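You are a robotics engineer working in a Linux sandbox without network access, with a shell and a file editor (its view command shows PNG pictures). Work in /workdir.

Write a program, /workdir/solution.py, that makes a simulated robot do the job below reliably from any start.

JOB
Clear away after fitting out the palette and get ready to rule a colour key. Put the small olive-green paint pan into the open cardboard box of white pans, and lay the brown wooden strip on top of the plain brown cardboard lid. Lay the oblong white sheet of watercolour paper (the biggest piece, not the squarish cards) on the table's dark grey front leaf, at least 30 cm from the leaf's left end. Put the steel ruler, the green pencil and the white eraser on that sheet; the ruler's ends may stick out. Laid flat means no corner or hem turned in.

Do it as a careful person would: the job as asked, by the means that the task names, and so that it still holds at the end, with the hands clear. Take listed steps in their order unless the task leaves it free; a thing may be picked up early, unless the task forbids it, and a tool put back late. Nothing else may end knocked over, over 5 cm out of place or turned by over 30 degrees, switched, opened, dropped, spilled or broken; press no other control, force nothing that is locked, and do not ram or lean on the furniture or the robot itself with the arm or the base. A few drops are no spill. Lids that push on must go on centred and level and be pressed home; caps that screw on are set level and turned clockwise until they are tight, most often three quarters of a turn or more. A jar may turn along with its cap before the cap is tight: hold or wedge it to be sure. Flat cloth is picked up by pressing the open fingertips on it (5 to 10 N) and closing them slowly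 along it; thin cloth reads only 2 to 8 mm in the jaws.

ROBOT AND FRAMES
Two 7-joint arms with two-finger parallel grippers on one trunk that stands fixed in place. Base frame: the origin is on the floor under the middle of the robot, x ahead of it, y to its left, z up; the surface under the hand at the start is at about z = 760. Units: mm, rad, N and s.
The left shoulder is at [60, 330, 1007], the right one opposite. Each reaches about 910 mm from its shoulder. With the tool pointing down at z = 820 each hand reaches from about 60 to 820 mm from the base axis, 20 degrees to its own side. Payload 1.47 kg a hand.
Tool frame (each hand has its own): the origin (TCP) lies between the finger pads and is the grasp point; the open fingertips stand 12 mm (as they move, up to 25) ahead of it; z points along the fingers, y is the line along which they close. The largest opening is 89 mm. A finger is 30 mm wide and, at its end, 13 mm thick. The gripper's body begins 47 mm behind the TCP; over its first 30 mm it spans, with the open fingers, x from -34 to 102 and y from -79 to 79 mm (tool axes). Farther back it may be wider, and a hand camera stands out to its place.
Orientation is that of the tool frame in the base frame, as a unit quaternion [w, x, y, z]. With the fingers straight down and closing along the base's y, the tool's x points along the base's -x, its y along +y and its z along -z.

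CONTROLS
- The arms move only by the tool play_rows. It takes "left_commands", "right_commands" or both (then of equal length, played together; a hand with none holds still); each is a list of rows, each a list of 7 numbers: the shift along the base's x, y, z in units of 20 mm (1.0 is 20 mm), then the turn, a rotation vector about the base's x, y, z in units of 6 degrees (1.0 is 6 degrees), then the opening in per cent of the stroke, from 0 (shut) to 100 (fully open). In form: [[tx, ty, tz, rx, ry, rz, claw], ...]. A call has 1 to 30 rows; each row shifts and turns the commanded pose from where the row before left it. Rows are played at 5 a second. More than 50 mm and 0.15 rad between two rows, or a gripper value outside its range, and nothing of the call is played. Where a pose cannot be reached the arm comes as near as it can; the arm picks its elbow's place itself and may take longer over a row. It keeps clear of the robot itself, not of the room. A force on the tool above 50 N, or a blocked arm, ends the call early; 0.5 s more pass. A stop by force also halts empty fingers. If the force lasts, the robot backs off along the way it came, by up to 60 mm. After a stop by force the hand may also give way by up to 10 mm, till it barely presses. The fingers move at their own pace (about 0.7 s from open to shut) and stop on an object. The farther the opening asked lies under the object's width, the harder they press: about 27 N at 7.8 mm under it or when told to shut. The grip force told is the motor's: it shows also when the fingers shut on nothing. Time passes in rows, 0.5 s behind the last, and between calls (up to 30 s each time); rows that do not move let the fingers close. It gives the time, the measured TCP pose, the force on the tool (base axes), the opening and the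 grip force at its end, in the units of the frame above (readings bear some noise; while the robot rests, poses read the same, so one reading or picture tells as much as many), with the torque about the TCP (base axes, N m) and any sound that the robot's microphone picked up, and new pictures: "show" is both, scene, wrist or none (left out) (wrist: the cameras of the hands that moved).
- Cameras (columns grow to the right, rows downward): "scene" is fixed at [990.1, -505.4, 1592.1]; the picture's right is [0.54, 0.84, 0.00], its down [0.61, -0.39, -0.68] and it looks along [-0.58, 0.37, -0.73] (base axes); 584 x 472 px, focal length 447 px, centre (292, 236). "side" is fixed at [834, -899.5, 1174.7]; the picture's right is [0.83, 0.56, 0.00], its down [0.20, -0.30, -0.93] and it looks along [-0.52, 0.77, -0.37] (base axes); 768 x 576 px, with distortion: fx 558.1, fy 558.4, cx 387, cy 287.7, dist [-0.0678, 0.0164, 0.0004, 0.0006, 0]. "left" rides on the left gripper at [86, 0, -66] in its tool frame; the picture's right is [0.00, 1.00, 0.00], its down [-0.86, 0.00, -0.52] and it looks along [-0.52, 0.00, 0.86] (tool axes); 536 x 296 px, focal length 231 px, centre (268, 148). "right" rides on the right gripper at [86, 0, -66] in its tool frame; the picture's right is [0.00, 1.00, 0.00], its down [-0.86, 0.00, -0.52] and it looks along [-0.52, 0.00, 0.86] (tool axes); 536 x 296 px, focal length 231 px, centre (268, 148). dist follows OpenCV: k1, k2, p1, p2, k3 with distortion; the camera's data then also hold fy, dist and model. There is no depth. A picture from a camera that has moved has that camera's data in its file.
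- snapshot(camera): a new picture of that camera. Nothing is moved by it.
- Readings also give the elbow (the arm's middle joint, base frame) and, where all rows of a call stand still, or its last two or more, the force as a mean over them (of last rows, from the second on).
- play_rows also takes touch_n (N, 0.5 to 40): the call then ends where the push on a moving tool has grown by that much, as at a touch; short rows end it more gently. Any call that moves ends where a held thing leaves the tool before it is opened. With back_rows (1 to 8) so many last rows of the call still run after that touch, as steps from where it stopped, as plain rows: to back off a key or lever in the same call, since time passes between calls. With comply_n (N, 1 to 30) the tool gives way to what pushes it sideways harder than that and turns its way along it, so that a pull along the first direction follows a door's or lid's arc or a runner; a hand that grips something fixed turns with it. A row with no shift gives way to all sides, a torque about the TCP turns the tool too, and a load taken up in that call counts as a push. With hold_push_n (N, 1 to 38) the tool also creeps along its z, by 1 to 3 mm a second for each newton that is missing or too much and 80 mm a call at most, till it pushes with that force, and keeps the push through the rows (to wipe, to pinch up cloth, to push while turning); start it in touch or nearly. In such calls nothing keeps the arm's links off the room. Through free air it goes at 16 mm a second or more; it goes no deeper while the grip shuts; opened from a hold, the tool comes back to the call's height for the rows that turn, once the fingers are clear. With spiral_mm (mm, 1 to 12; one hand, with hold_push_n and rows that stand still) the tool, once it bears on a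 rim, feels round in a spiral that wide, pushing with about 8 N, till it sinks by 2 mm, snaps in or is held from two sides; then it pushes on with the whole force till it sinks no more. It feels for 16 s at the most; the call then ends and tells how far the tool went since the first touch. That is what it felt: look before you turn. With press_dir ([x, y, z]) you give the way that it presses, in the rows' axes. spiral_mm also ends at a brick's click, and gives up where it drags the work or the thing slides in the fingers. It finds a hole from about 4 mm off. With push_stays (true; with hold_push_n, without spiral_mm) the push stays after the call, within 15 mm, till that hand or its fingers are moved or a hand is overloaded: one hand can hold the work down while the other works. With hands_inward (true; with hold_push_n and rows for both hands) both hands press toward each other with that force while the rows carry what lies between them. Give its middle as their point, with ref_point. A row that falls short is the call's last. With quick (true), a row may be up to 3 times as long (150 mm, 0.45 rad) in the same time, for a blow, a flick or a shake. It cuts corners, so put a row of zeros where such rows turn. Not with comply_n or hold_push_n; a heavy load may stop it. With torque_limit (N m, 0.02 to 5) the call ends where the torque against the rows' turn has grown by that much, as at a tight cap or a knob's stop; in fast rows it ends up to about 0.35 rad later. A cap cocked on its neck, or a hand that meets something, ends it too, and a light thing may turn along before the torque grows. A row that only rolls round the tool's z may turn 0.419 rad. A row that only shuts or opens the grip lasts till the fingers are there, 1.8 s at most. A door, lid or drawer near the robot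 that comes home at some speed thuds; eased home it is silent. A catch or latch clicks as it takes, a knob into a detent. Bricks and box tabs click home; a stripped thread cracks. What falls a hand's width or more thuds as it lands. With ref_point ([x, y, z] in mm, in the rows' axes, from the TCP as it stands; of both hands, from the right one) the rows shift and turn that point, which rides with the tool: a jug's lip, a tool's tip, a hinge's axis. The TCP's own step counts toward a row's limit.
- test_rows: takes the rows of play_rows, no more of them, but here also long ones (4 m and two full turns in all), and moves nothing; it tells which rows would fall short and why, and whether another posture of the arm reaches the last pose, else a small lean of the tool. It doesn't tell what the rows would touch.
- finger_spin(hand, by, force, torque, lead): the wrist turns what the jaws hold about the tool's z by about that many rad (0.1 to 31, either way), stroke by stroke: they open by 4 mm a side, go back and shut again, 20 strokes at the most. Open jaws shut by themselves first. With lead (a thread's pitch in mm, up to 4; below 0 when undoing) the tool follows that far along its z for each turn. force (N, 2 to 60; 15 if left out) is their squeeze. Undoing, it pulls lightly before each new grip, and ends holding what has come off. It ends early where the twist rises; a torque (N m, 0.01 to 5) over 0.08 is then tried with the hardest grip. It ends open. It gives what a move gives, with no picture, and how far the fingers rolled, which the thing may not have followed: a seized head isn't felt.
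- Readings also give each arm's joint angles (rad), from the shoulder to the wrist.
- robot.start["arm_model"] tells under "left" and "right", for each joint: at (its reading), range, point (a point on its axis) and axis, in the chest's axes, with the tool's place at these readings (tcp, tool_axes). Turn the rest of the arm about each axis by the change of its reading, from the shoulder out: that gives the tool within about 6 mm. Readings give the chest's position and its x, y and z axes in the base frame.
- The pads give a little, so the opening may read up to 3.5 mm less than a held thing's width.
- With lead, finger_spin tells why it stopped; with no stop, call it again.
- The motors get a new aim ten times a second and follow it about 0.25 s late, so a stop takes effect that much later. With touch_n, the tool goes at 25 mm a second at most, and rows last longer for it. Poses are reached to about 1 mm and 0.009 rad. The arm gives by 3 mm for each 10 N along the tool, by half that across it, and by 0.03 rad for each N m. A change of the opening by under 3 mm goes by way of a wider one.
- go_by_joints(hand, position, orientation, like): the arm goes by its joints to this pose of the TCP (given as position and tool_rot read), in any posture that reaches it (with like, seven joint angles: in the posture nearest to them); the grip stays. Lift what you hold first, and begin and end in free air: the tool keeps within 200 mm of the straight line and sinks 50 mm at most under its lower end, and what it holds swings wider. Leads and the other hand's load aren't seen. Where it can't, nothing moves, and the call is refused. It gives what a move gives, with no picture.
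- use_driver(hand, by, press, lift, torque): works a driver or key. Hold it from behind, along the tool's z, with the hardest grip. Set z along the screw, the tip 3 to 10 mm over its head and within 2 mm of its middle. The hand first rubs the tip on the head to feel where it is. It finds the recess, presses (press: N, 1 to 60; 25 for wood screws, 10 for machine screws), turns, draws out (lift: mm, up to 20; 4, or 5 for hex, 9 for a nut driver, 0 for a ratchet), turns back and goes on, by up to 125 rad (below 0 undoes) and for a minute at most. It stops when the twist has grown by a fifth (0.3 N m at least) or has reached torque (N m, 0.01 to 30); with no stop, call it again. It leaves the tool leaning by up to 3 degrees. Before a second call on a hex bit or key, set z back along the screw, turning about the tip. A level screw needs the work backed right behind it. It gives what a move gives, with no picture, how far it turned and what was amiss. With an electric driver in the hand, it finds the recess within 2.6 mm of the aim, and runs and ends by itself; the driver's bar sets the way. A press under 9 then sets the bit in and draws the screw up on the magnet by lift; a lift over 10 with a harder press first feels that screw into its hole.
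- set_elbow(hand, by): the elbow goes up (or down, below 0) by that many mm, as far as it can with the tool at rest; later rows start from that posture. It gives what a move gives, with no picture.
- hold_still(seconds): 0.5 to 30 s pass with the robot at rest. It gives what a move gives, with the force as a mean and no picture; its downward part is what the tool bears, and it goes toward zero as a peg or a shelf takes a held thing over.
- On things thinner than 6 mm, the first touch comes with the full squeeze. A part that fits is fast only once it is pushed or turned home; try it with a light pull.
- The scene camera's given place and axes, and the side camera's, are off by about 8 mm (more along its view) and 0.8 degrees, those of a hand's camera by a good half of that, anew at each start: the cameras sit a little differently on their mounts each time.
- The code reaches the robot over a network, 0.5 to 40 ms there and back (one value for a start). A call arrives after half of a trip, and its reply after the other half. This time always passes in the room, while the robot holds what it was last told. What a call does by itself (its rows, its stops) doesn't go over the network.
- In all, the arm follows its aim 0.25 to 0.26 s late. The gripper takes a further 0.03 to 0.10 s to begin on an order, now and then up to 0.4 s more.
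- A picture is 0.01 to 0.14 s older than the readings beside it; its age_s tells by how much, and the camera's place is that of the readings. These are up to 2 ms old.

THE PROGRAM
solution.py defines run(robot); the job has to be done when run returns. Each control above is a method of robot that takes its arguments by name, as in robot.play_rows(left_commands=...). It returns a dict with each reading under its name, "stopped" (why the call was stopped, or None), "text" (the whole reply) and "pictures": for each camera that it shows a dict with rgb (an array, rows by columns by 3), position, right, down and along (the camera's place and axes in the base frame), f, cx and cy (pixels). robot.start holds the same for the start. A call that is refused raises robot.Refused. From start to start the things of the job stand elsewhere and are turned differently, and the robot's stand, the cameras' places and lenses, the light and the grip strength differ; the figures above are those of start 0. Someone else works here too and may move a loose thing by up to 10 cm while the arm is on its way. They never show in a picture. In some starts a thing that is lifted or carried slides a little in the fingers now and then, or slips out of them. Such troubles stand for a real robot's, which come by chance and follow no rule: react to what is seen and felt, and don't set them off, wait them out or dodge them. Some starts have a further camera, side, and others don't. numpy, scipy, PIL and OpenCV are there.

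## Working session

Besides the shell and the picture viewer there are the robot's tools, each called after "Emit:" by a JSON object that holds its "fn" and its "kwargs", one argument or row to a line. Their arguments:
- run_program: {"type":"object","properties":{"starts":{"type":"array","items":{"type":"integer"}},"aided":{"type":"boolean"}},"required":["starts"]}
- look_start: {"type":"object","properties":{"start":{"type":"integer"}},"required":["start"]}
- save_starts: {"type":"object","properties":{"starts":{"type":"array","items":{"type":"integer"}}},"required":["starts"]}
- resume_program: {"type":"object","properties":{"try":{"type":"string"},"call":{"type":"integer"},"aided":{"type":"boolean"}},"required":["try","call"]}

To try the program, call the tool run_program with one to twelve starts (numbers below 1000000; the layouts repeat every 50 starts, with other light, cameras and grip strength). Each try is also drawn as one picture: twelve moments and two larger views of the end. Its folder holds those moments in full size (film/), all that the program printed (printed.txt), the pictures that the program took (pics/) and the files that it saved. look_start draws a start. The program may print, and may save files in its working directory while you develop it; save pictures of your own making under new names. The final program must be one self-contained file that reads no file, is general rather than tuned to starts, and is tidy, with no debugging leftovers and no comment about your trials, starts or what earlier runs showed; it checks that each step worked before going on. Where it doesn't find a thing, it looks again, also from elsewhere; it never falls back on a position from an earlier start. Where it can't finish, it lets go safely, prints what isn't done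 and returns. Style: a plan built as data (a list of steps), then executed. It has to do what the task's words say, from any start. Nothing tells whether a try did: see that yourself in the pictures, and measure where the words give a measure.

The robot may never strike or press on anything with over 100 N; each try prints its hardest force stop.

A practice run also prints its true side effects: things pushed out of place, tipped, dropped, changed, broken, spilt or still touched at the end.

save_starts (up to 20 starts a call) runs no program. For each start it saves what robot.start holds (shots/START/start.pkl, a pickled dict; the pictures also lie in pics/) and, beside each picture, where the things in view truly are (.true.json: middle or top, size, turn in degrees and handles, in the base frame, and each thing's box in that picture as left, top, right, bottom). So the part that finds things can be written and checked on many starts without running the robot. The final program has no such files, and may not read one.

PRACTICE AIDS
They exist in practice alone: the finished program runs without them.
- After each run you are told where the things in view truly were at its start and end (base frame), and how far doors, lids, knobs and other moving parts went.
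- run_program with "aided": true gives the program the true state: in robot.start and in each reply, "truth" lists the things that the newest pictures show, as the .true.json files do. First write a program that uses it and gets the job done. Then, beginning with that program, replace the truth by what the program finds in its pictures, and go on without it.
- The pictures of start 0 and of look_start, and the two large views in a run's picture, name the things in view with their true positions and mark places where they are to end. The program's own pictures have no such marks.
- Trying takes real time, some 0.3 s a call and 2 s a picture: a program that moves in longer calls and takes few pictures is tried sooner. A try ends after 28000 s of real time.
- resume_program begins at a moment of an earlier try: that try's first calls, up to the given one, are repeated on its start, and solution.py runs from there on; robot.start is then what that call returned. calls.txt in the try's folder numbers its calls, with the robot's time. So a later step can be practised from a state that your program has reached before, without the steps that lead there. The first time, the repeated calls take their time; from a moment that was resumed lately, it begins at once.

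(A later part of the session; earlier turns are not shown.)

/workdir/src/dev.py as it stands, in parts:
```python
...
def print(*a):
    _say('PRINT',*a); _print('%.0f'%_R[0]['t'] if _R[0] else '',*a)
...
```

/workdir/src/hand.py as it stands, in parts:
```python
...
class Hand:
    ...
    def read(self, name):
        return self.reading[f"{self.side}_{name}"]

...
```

View /workdir/runs/033_start44/film.png

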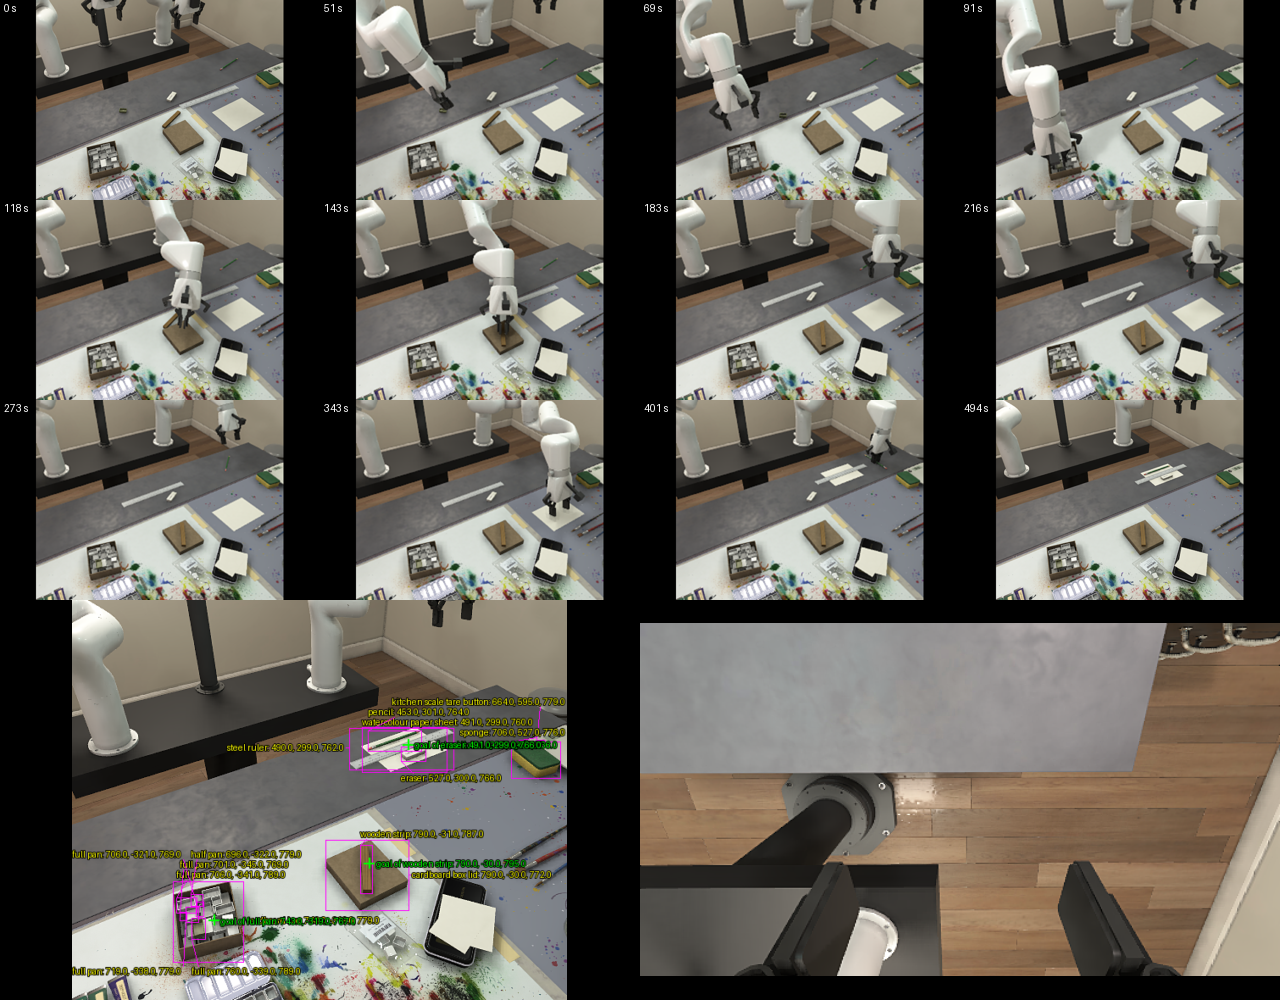

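```bash
cd /workdir; ls runs/033_start44/film; ls runs/033_start44/pics | tail -12; python3 -c "
from PIL import Image
import glob
for f in sorted(glob.glob('runs/033_start44/film/*'))[-4:]+['runs/033_start44/film.png']:
    try: print(f, Image.open(f).size)
    except Exception as e: print(f,e)
"; tail -5 runs/033_start44/calls.txt | cut -c1-300
```

```text
00_0s.png
01_51s.png
02_69s.png
03_91s.png
04_118s.png
05_143s.png
06_183s.png
07_216s.png
08_273s.png
09_343s.png
10_401s.png
11_494s.png
313_left.json
313_left.png
315_left.json
315_left.png
317_left.json
317_left.png
319_left.json
319_left.png
321_left.json
321_left.png
323_left.json
323_left.png
runs/033_start44/film/08_273s.png (640, 400)
runs/033_start44/film/09_343s.png (640, 400)
runs/033_start44/film/10_401s.png (640, 400)
runs/033_start44/film/11_494s.png (640, 400)
runs/033_start44/film.png (1280, 1000)
281 487.8 s play_rows
282 487.8 s snapshot
283 490.8 s play_rows
284 490.8 s snapshot
285 494.1 s play_rows
```

```bash
cd /workdir; python3 - <<'E'
from PIL import Image, ImageDraw
import glob
ims=[]
for s in range(40,50):
    f=sorted(glob.glob(f'runs/033_start{s}/film/*'))[-1]
    im=Image.open(f).convert('RGB')
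    d=ImageDraw.Draw(im); d.text((80,4),f'start {s}',fill=(255,255,0))
    ims.append(im.crop((70,0,570,400)))
for k,part in enumerate((ims[:6],ims[6:])):
    W=Image.new('RGB',(1500,800))
    for i,im in enumerate(part): W.paste(im,((i%3)*500,(i//3)*400))
    W.save(f'exp/ends_033_{k}.png')
E
ls shots | tr '\n' ' '; ls tools; ls runs/033_start44/pics | head -20; cat runs/033_start44/pics/323_left.json
```

```text
0 1 10 11 114 12 123 127 128 129 13 130 131 136 14 15 150 151 152 153 154 155 156 157 158 159 16 160 161 162 163 164 165 166 167 168 169 17 170 171 172 173 174 175 176 177 178 179 18 180 181 182 183 184 185 186 187 188 189 19 2 20 200 201 202 203 204 205 206 207 208 209 21 210 211 212 213 214 215 216 217 218 219 22 220 221 222 223 224 225 226 227 228 229 23 230 231 232 233 234 235 236 237 238 239 24 25 250 26 27 28 29 3 36 4 5 6 7 8 80 81 82 83 84 85 86 87 88 89 9 build.py
lib.py
mk_er.py
mont.py
res.py
shots.py
stats.py
t_box.py
t_cal.py
t_col.py
t_cov.py
t_er.py
t_er2.py
t_find.py
t_fing.py
t_high.py
t_mos.py
t_out.py
t_pan.py
t_pen.py
t_plan_cov.py
t_reach.py
t_room.py
t_scan.py
t_wrist.py
truth.py
000_left.json
000_left.png
000_right.json
000_right.png
000_scene.json
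000_scene.png
000_side.json
000_side.png
003_left.json
003_left.png
004_right.json
004_right.png
006_left.json
006_left.png
007_right.json
007_right.png
010_left.json
010_left.png
011_right.json
011_right.png
{"position": [527.1, 296.0, 922.4], "right": [0.3224, -0.9465, -0.0063], "down": [-0.944, -0.322, 0.0717], "along": [-0.0699, -0.0171, -0.9975], "f": 231.0, "cx": 268.0, "cy": 148.0, "age_s": 0.035}
```

View /workdir/exp/ends_033_0.png

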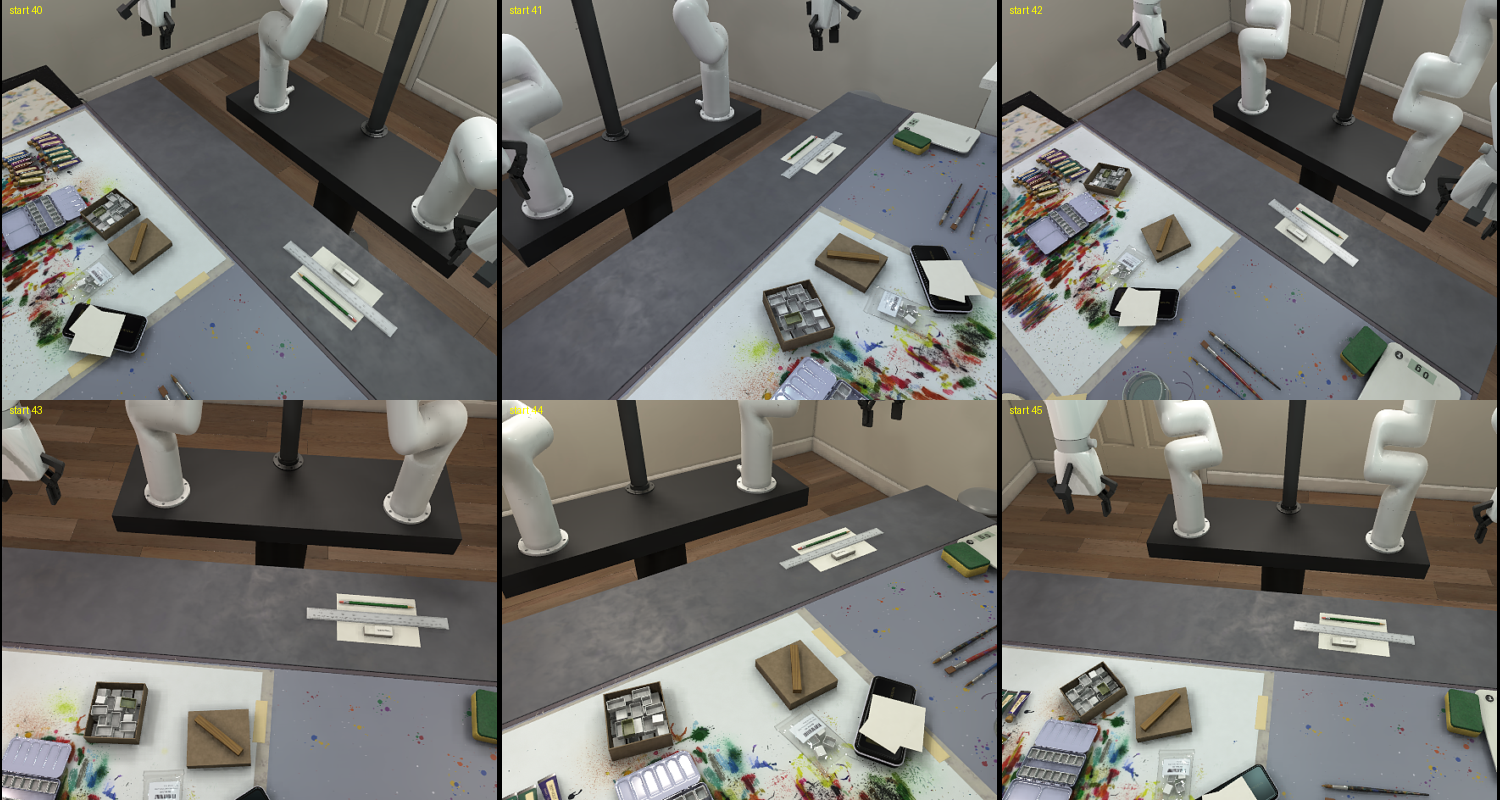

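View /workdir/exp/ends_033_1.png

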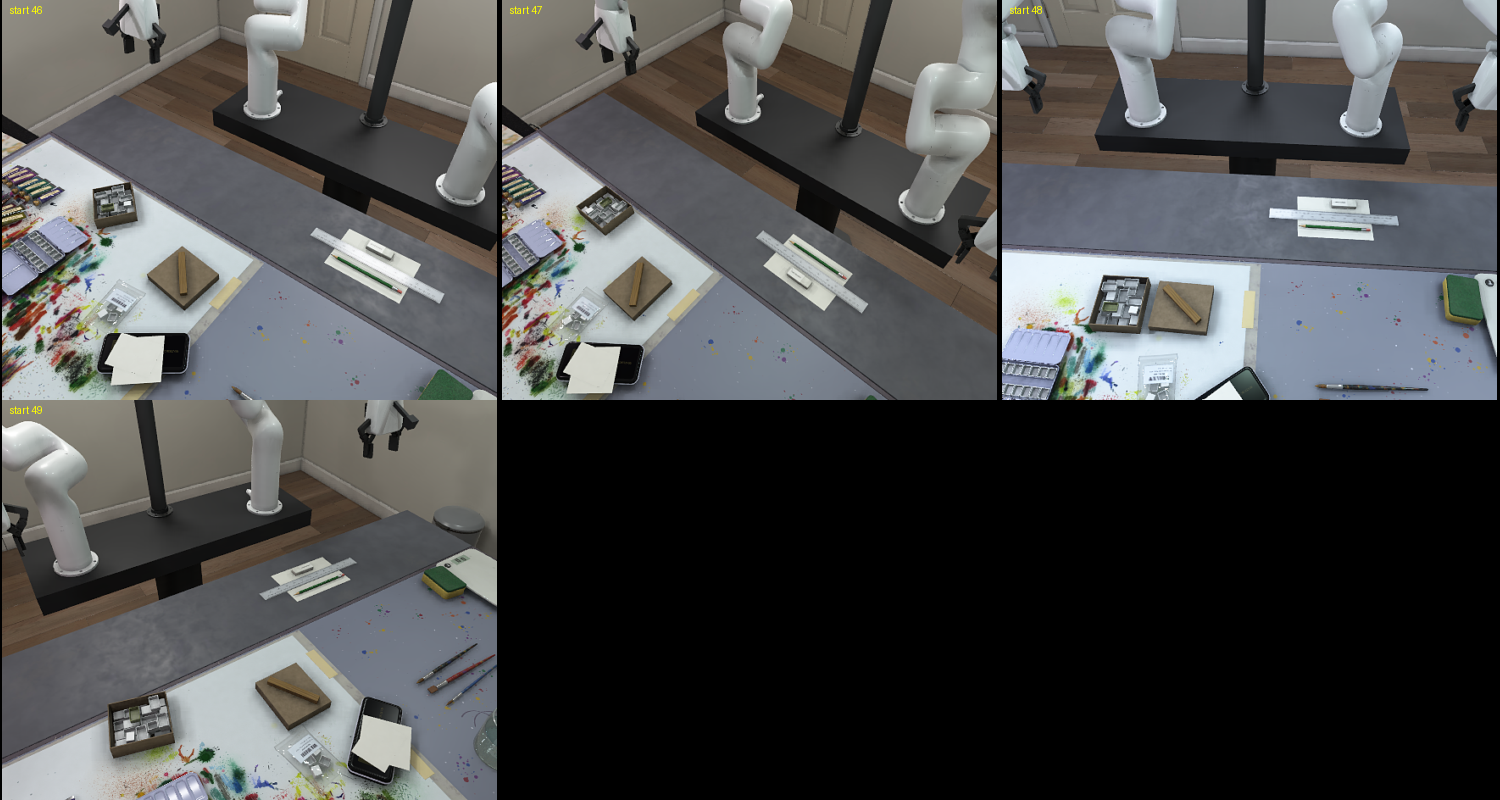

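```bash
cd /workdir; cat > exp/measure_033.py <<'E'
import glob, json, numpy as np, cv2
from PIL import Image, ImageDraw
def load(f):
    c=json.load(open(f)); c['rgb']=np.array(Image.open(f[:-5]+'.png').convert('RGB')); return c
def top(c,x0,x1,y0,y1,z,cell=1.0):
    X,Y=np.meshgrid(np.arange(x1,x0,-cell),np.arange(y1,y0,-cell),indexing='ij')
    P=np.dstack([X,Y,np.full(X.shape,z)])-c['position']
    p=P@np.array([c['right'],c['down'],c['along']]).T
    uv=(p[...,:2]/p[...,2:]*c['f']+[c['cx']-.5,c['cy']-.5]).astype(np.float32)
    return cv2.remap(c['rgb'],uv,None,cv2.INTER_CUBIC), X[:,0], Y[0]
rows=[]
for s in range(40,50):
    fs=sorted(glob.glob(f'runs/033_start{s}/pics/*_left.json')+glob.glob(f'runs/033_start{s}/pics/*_right.json'))
    cams=[(f,json.load(open(f))) for f in fs]
    end=next(f for f,c in cams if 'left' in f and abs(c['position'][1]-560)<15)
    im,X,Y=top(load(end),400,580,560,900,760)
    prof=cv2.GaussianBlur(np.log(im.astype(np.float32)+6),(0,0),1.2)
    rb=np.median(prof[60:130,:,0]-prof[60:130,:,2],0); L=np.median(prof[60:130].mean(2),0)
    ref_rb,ref_L=np.median(rb[-80:]),np.median(L[-80:])
    off=(abs(rb-ref_rb)>0.15)|(abs(L-ref_L)>0.35)
    y_end=Y[np.where(off)[0].max()]
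    # last look from above the sheet
    near=[(f,c) for f,c in cams if c['position'][0]<600 and 100<c['position'][1]<400 and 975<c['position'][2]<1060]
    f,c=near[-1]
    im2,X2,Y2=top(load(f),380,600,50,480,760)
    L2=cv2.GaussianBlur(np.log(im2.astype(np.float32)+6).mean(2),(0,0),1)
    leaf=np.median(L2[15:35])
    white=(L2>leaf+0.35).sum(0)>60
    y_sheet=Y2[np.where(white)[0].min()]
    print(s,'leaf end y',y_end,'sheet left edge y',y_sheet,'distance',y_end-y_sheet,f.split('/')[-1])
    box=[(f,c) for f,c in cams if c['position'][0]>600 and c['position'][1]<-100 and c['position'][2]<960][-1][0]
    b=load(box)['rgb'][48:268,158:378]
    row=np.zeros((220,340+430+220+20,3),np.uint8); row[20:200,:340]=im; row[:,350:780]=im2; row[:,790:]=b
    row=Image.fromarray(row); d=ImageDraw.Draw(row)
    d.line([(900-y_end,0),(900-y_end,20)],fill=(255,0,0),width=2); d.line([(350+480-y_sheet,0),(350+480-y_sheet,30)],fill=(255,0,0),width=2)
    d.text((4,4),f'{s}: {y_end-y_sheet:.0f} mm',fill=(255,255,0)); rows.append(np.array(row))
Image.fromarray(np.hstack([np.vstack(rows[:5]),np.vstack(rows[5:])])).save('exp/measure_033.png')
E
python3 exp/measure_033.py
```

```text
40 leaf end y 767.0 sheet left edge y 391.0 distance 376.0 250_left.json
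41 leaf end y 773.0 sheet left edge y 394.0 distance 379.0 238_left.json
42 leaf end y 712.0 sheet left edge y 285.0 distance 427.0 270_left.json
43 leaf end y 666.0 sheet left edge y 480.0 distance 186.0 262_left.json
44 leaf end y 761.0 sheet left edge y 379.0 distance 382.0 321_left.json
45 leaf end y 669.0 sheet left edge y 291.0 distance 378.0 268_left.json
46 leaf end y 722.0 sheet left edge y 340.0 distance 382.0 241_left.json
47 leaf end y 713.0 sheet left edge y 400.0 distance 313.0 286_left.json
48 leaf end y 716.0 sheet left edge y 312.0 distance 404.0 213_left.json
49 leaf end y 720.0 sheet left edge y 289.0 distance 431.0 344_left.json
```

View /workdir/exp/measure_033.png

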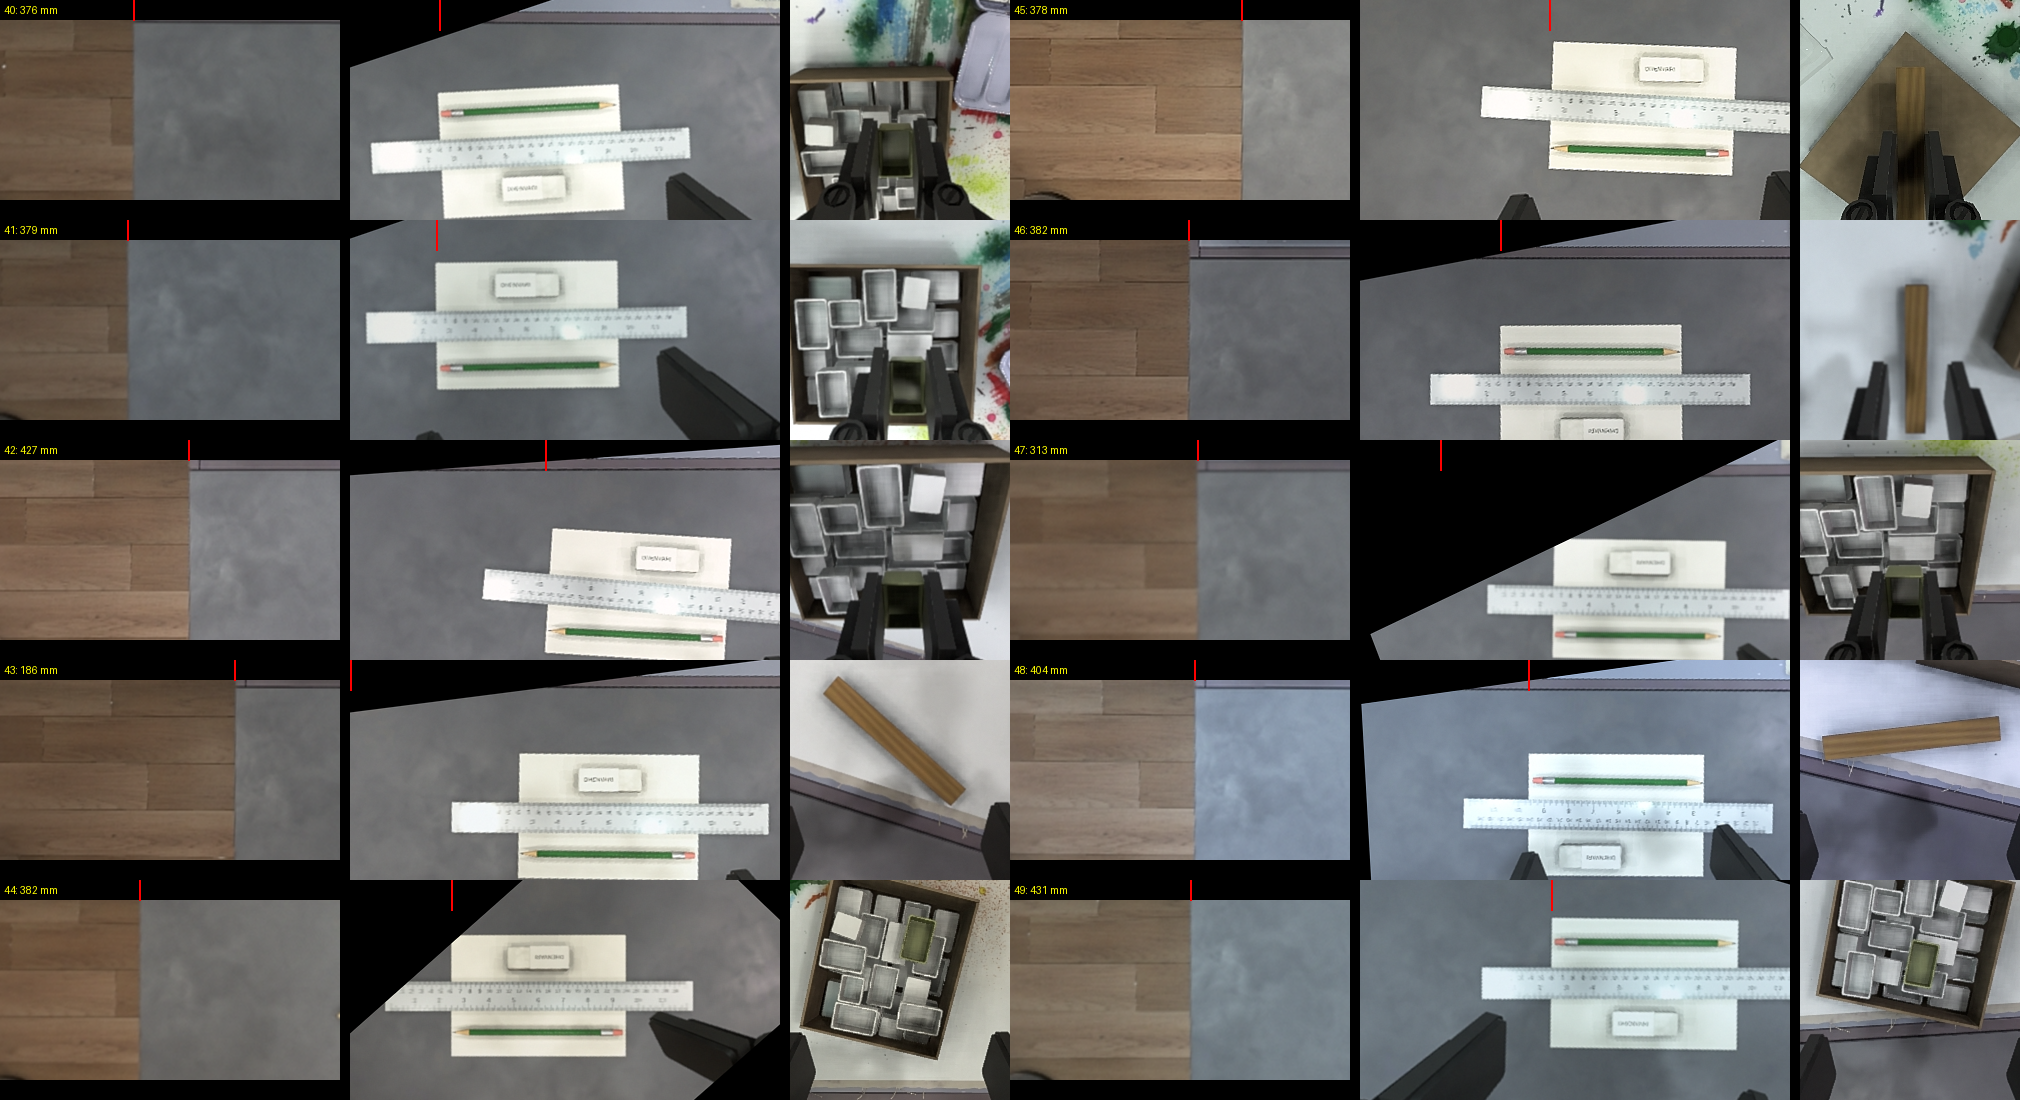

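```bash
cd /workdir; python3 - <<'E'
s=open('exp/measure_033.py').read()
s=s.replace("leaf=np.median(L2[15:35])","leaf=np.median(L2[im2.min(2)>25])")
s=s.replace("""    box=[(f,c) for f,c in cams if c['position'][0]>600 and c['position'][1]<-100 and c['position'][2]<960][-1][0]
    b=load(box)['rgb'][48:268,158:378]
""","""    last=[(f,c) for f,c in cams if c['position'][0]>600 and c['position'][1]<100 and 900<c['position'][2]<1000]
    tail=last[-6:]
    box=min(tail,key=lambda fc:fc[1]['position'][1])[0]
    print('    box picture',box.split('/')[-1],'of',fs[-1].split('/')[-1] if 0 else max(f.split('/')[-1] for f in fs))
    b=load(box)['rgb'][38:258,158:378]
""")
open('exp/measure_033.py','w').write(s)
E
python3 exp/measure_033.py
```

```text
40 leaf end y 767.0 sheet left edge y 390.0 distance 377.0 250_left.json
    box picture 234_right.json of 253_left.json
41 leaf end y 773.0 sheet left edge y 394.0 distance 379.0 238_left.json
    box picture 221_right.json of 240_left.json
42 leaf end y 712.0 sheet left edge y 283.0 distance 429.0 270_left.json
    box picture 254_right.json of 272_left.json
43 leaf end y 666.0 sheet left edge y 311.0 distance 355.0 262_left.json
    box picture 246_right.json of 264_left.json
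44 leaf end y 761.0 sheet left edge y 378.0 distance 383.0 321_left.json
    box picture 192_right.json of 323_left.json
45 leaf end y 669.0 sheet left edge y 290.0 distance 379.0 268_left.json
    box picture 252_right.json of 270_left.json
46 leaf end y 722.0 sheet left edge y 340.0 distance 382.0 241_left.json
    box picture 225_right.json of 244_left.json
47 leaf end y 713.0 sheet left edge y 287.0 distance 426.0 286_left.json
    box picture 272_right.json of 289_left.json
48 leaf end y 716.0 sheet left edge y 311.0 distance 405.0 213_left.json
    box picture 199_right.json of 216_left.json
49 leaf end y 720.0 sheet left edge y 289.0 distance 431.0 344_left.json
    box picture 317_right.json of 346_left.json
```

View /workdir/exp/measure_033.png

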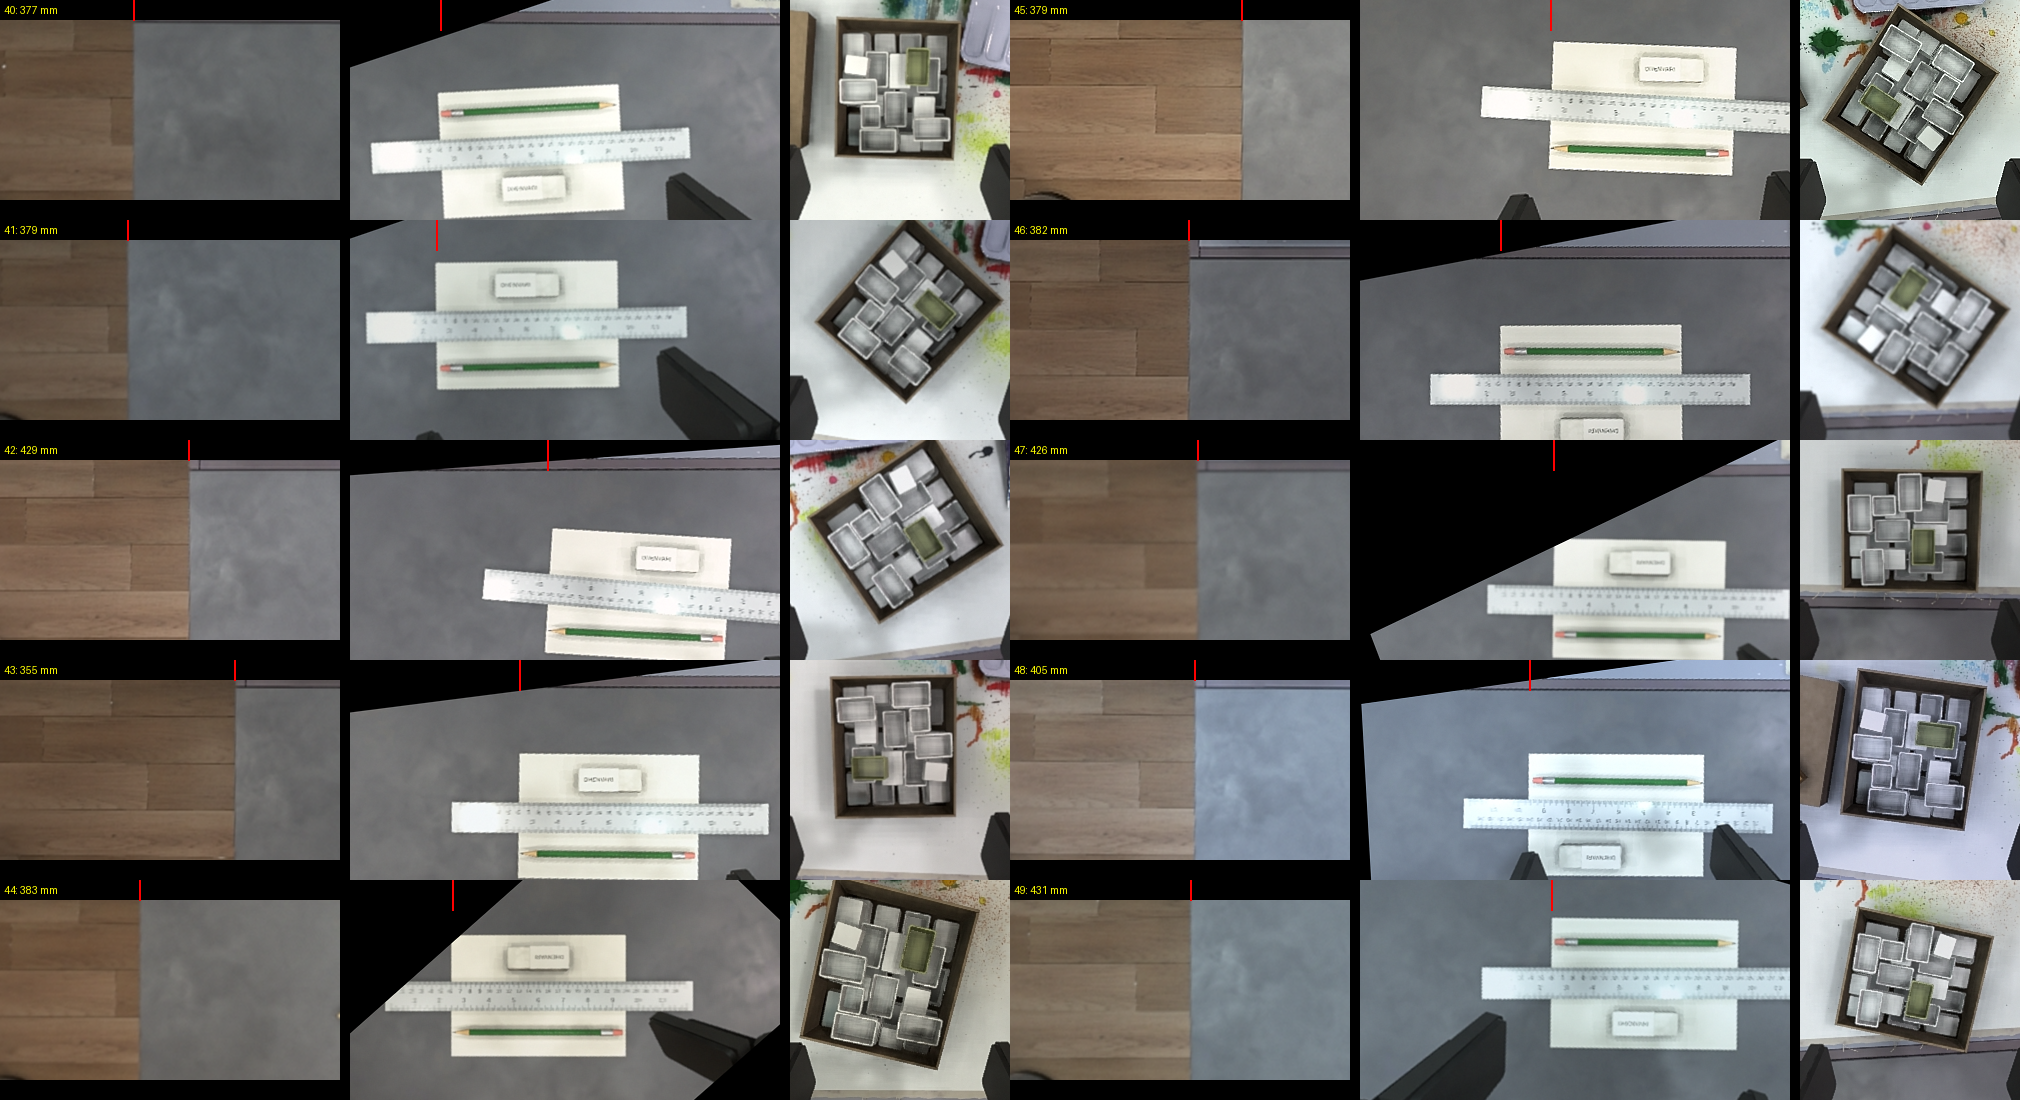

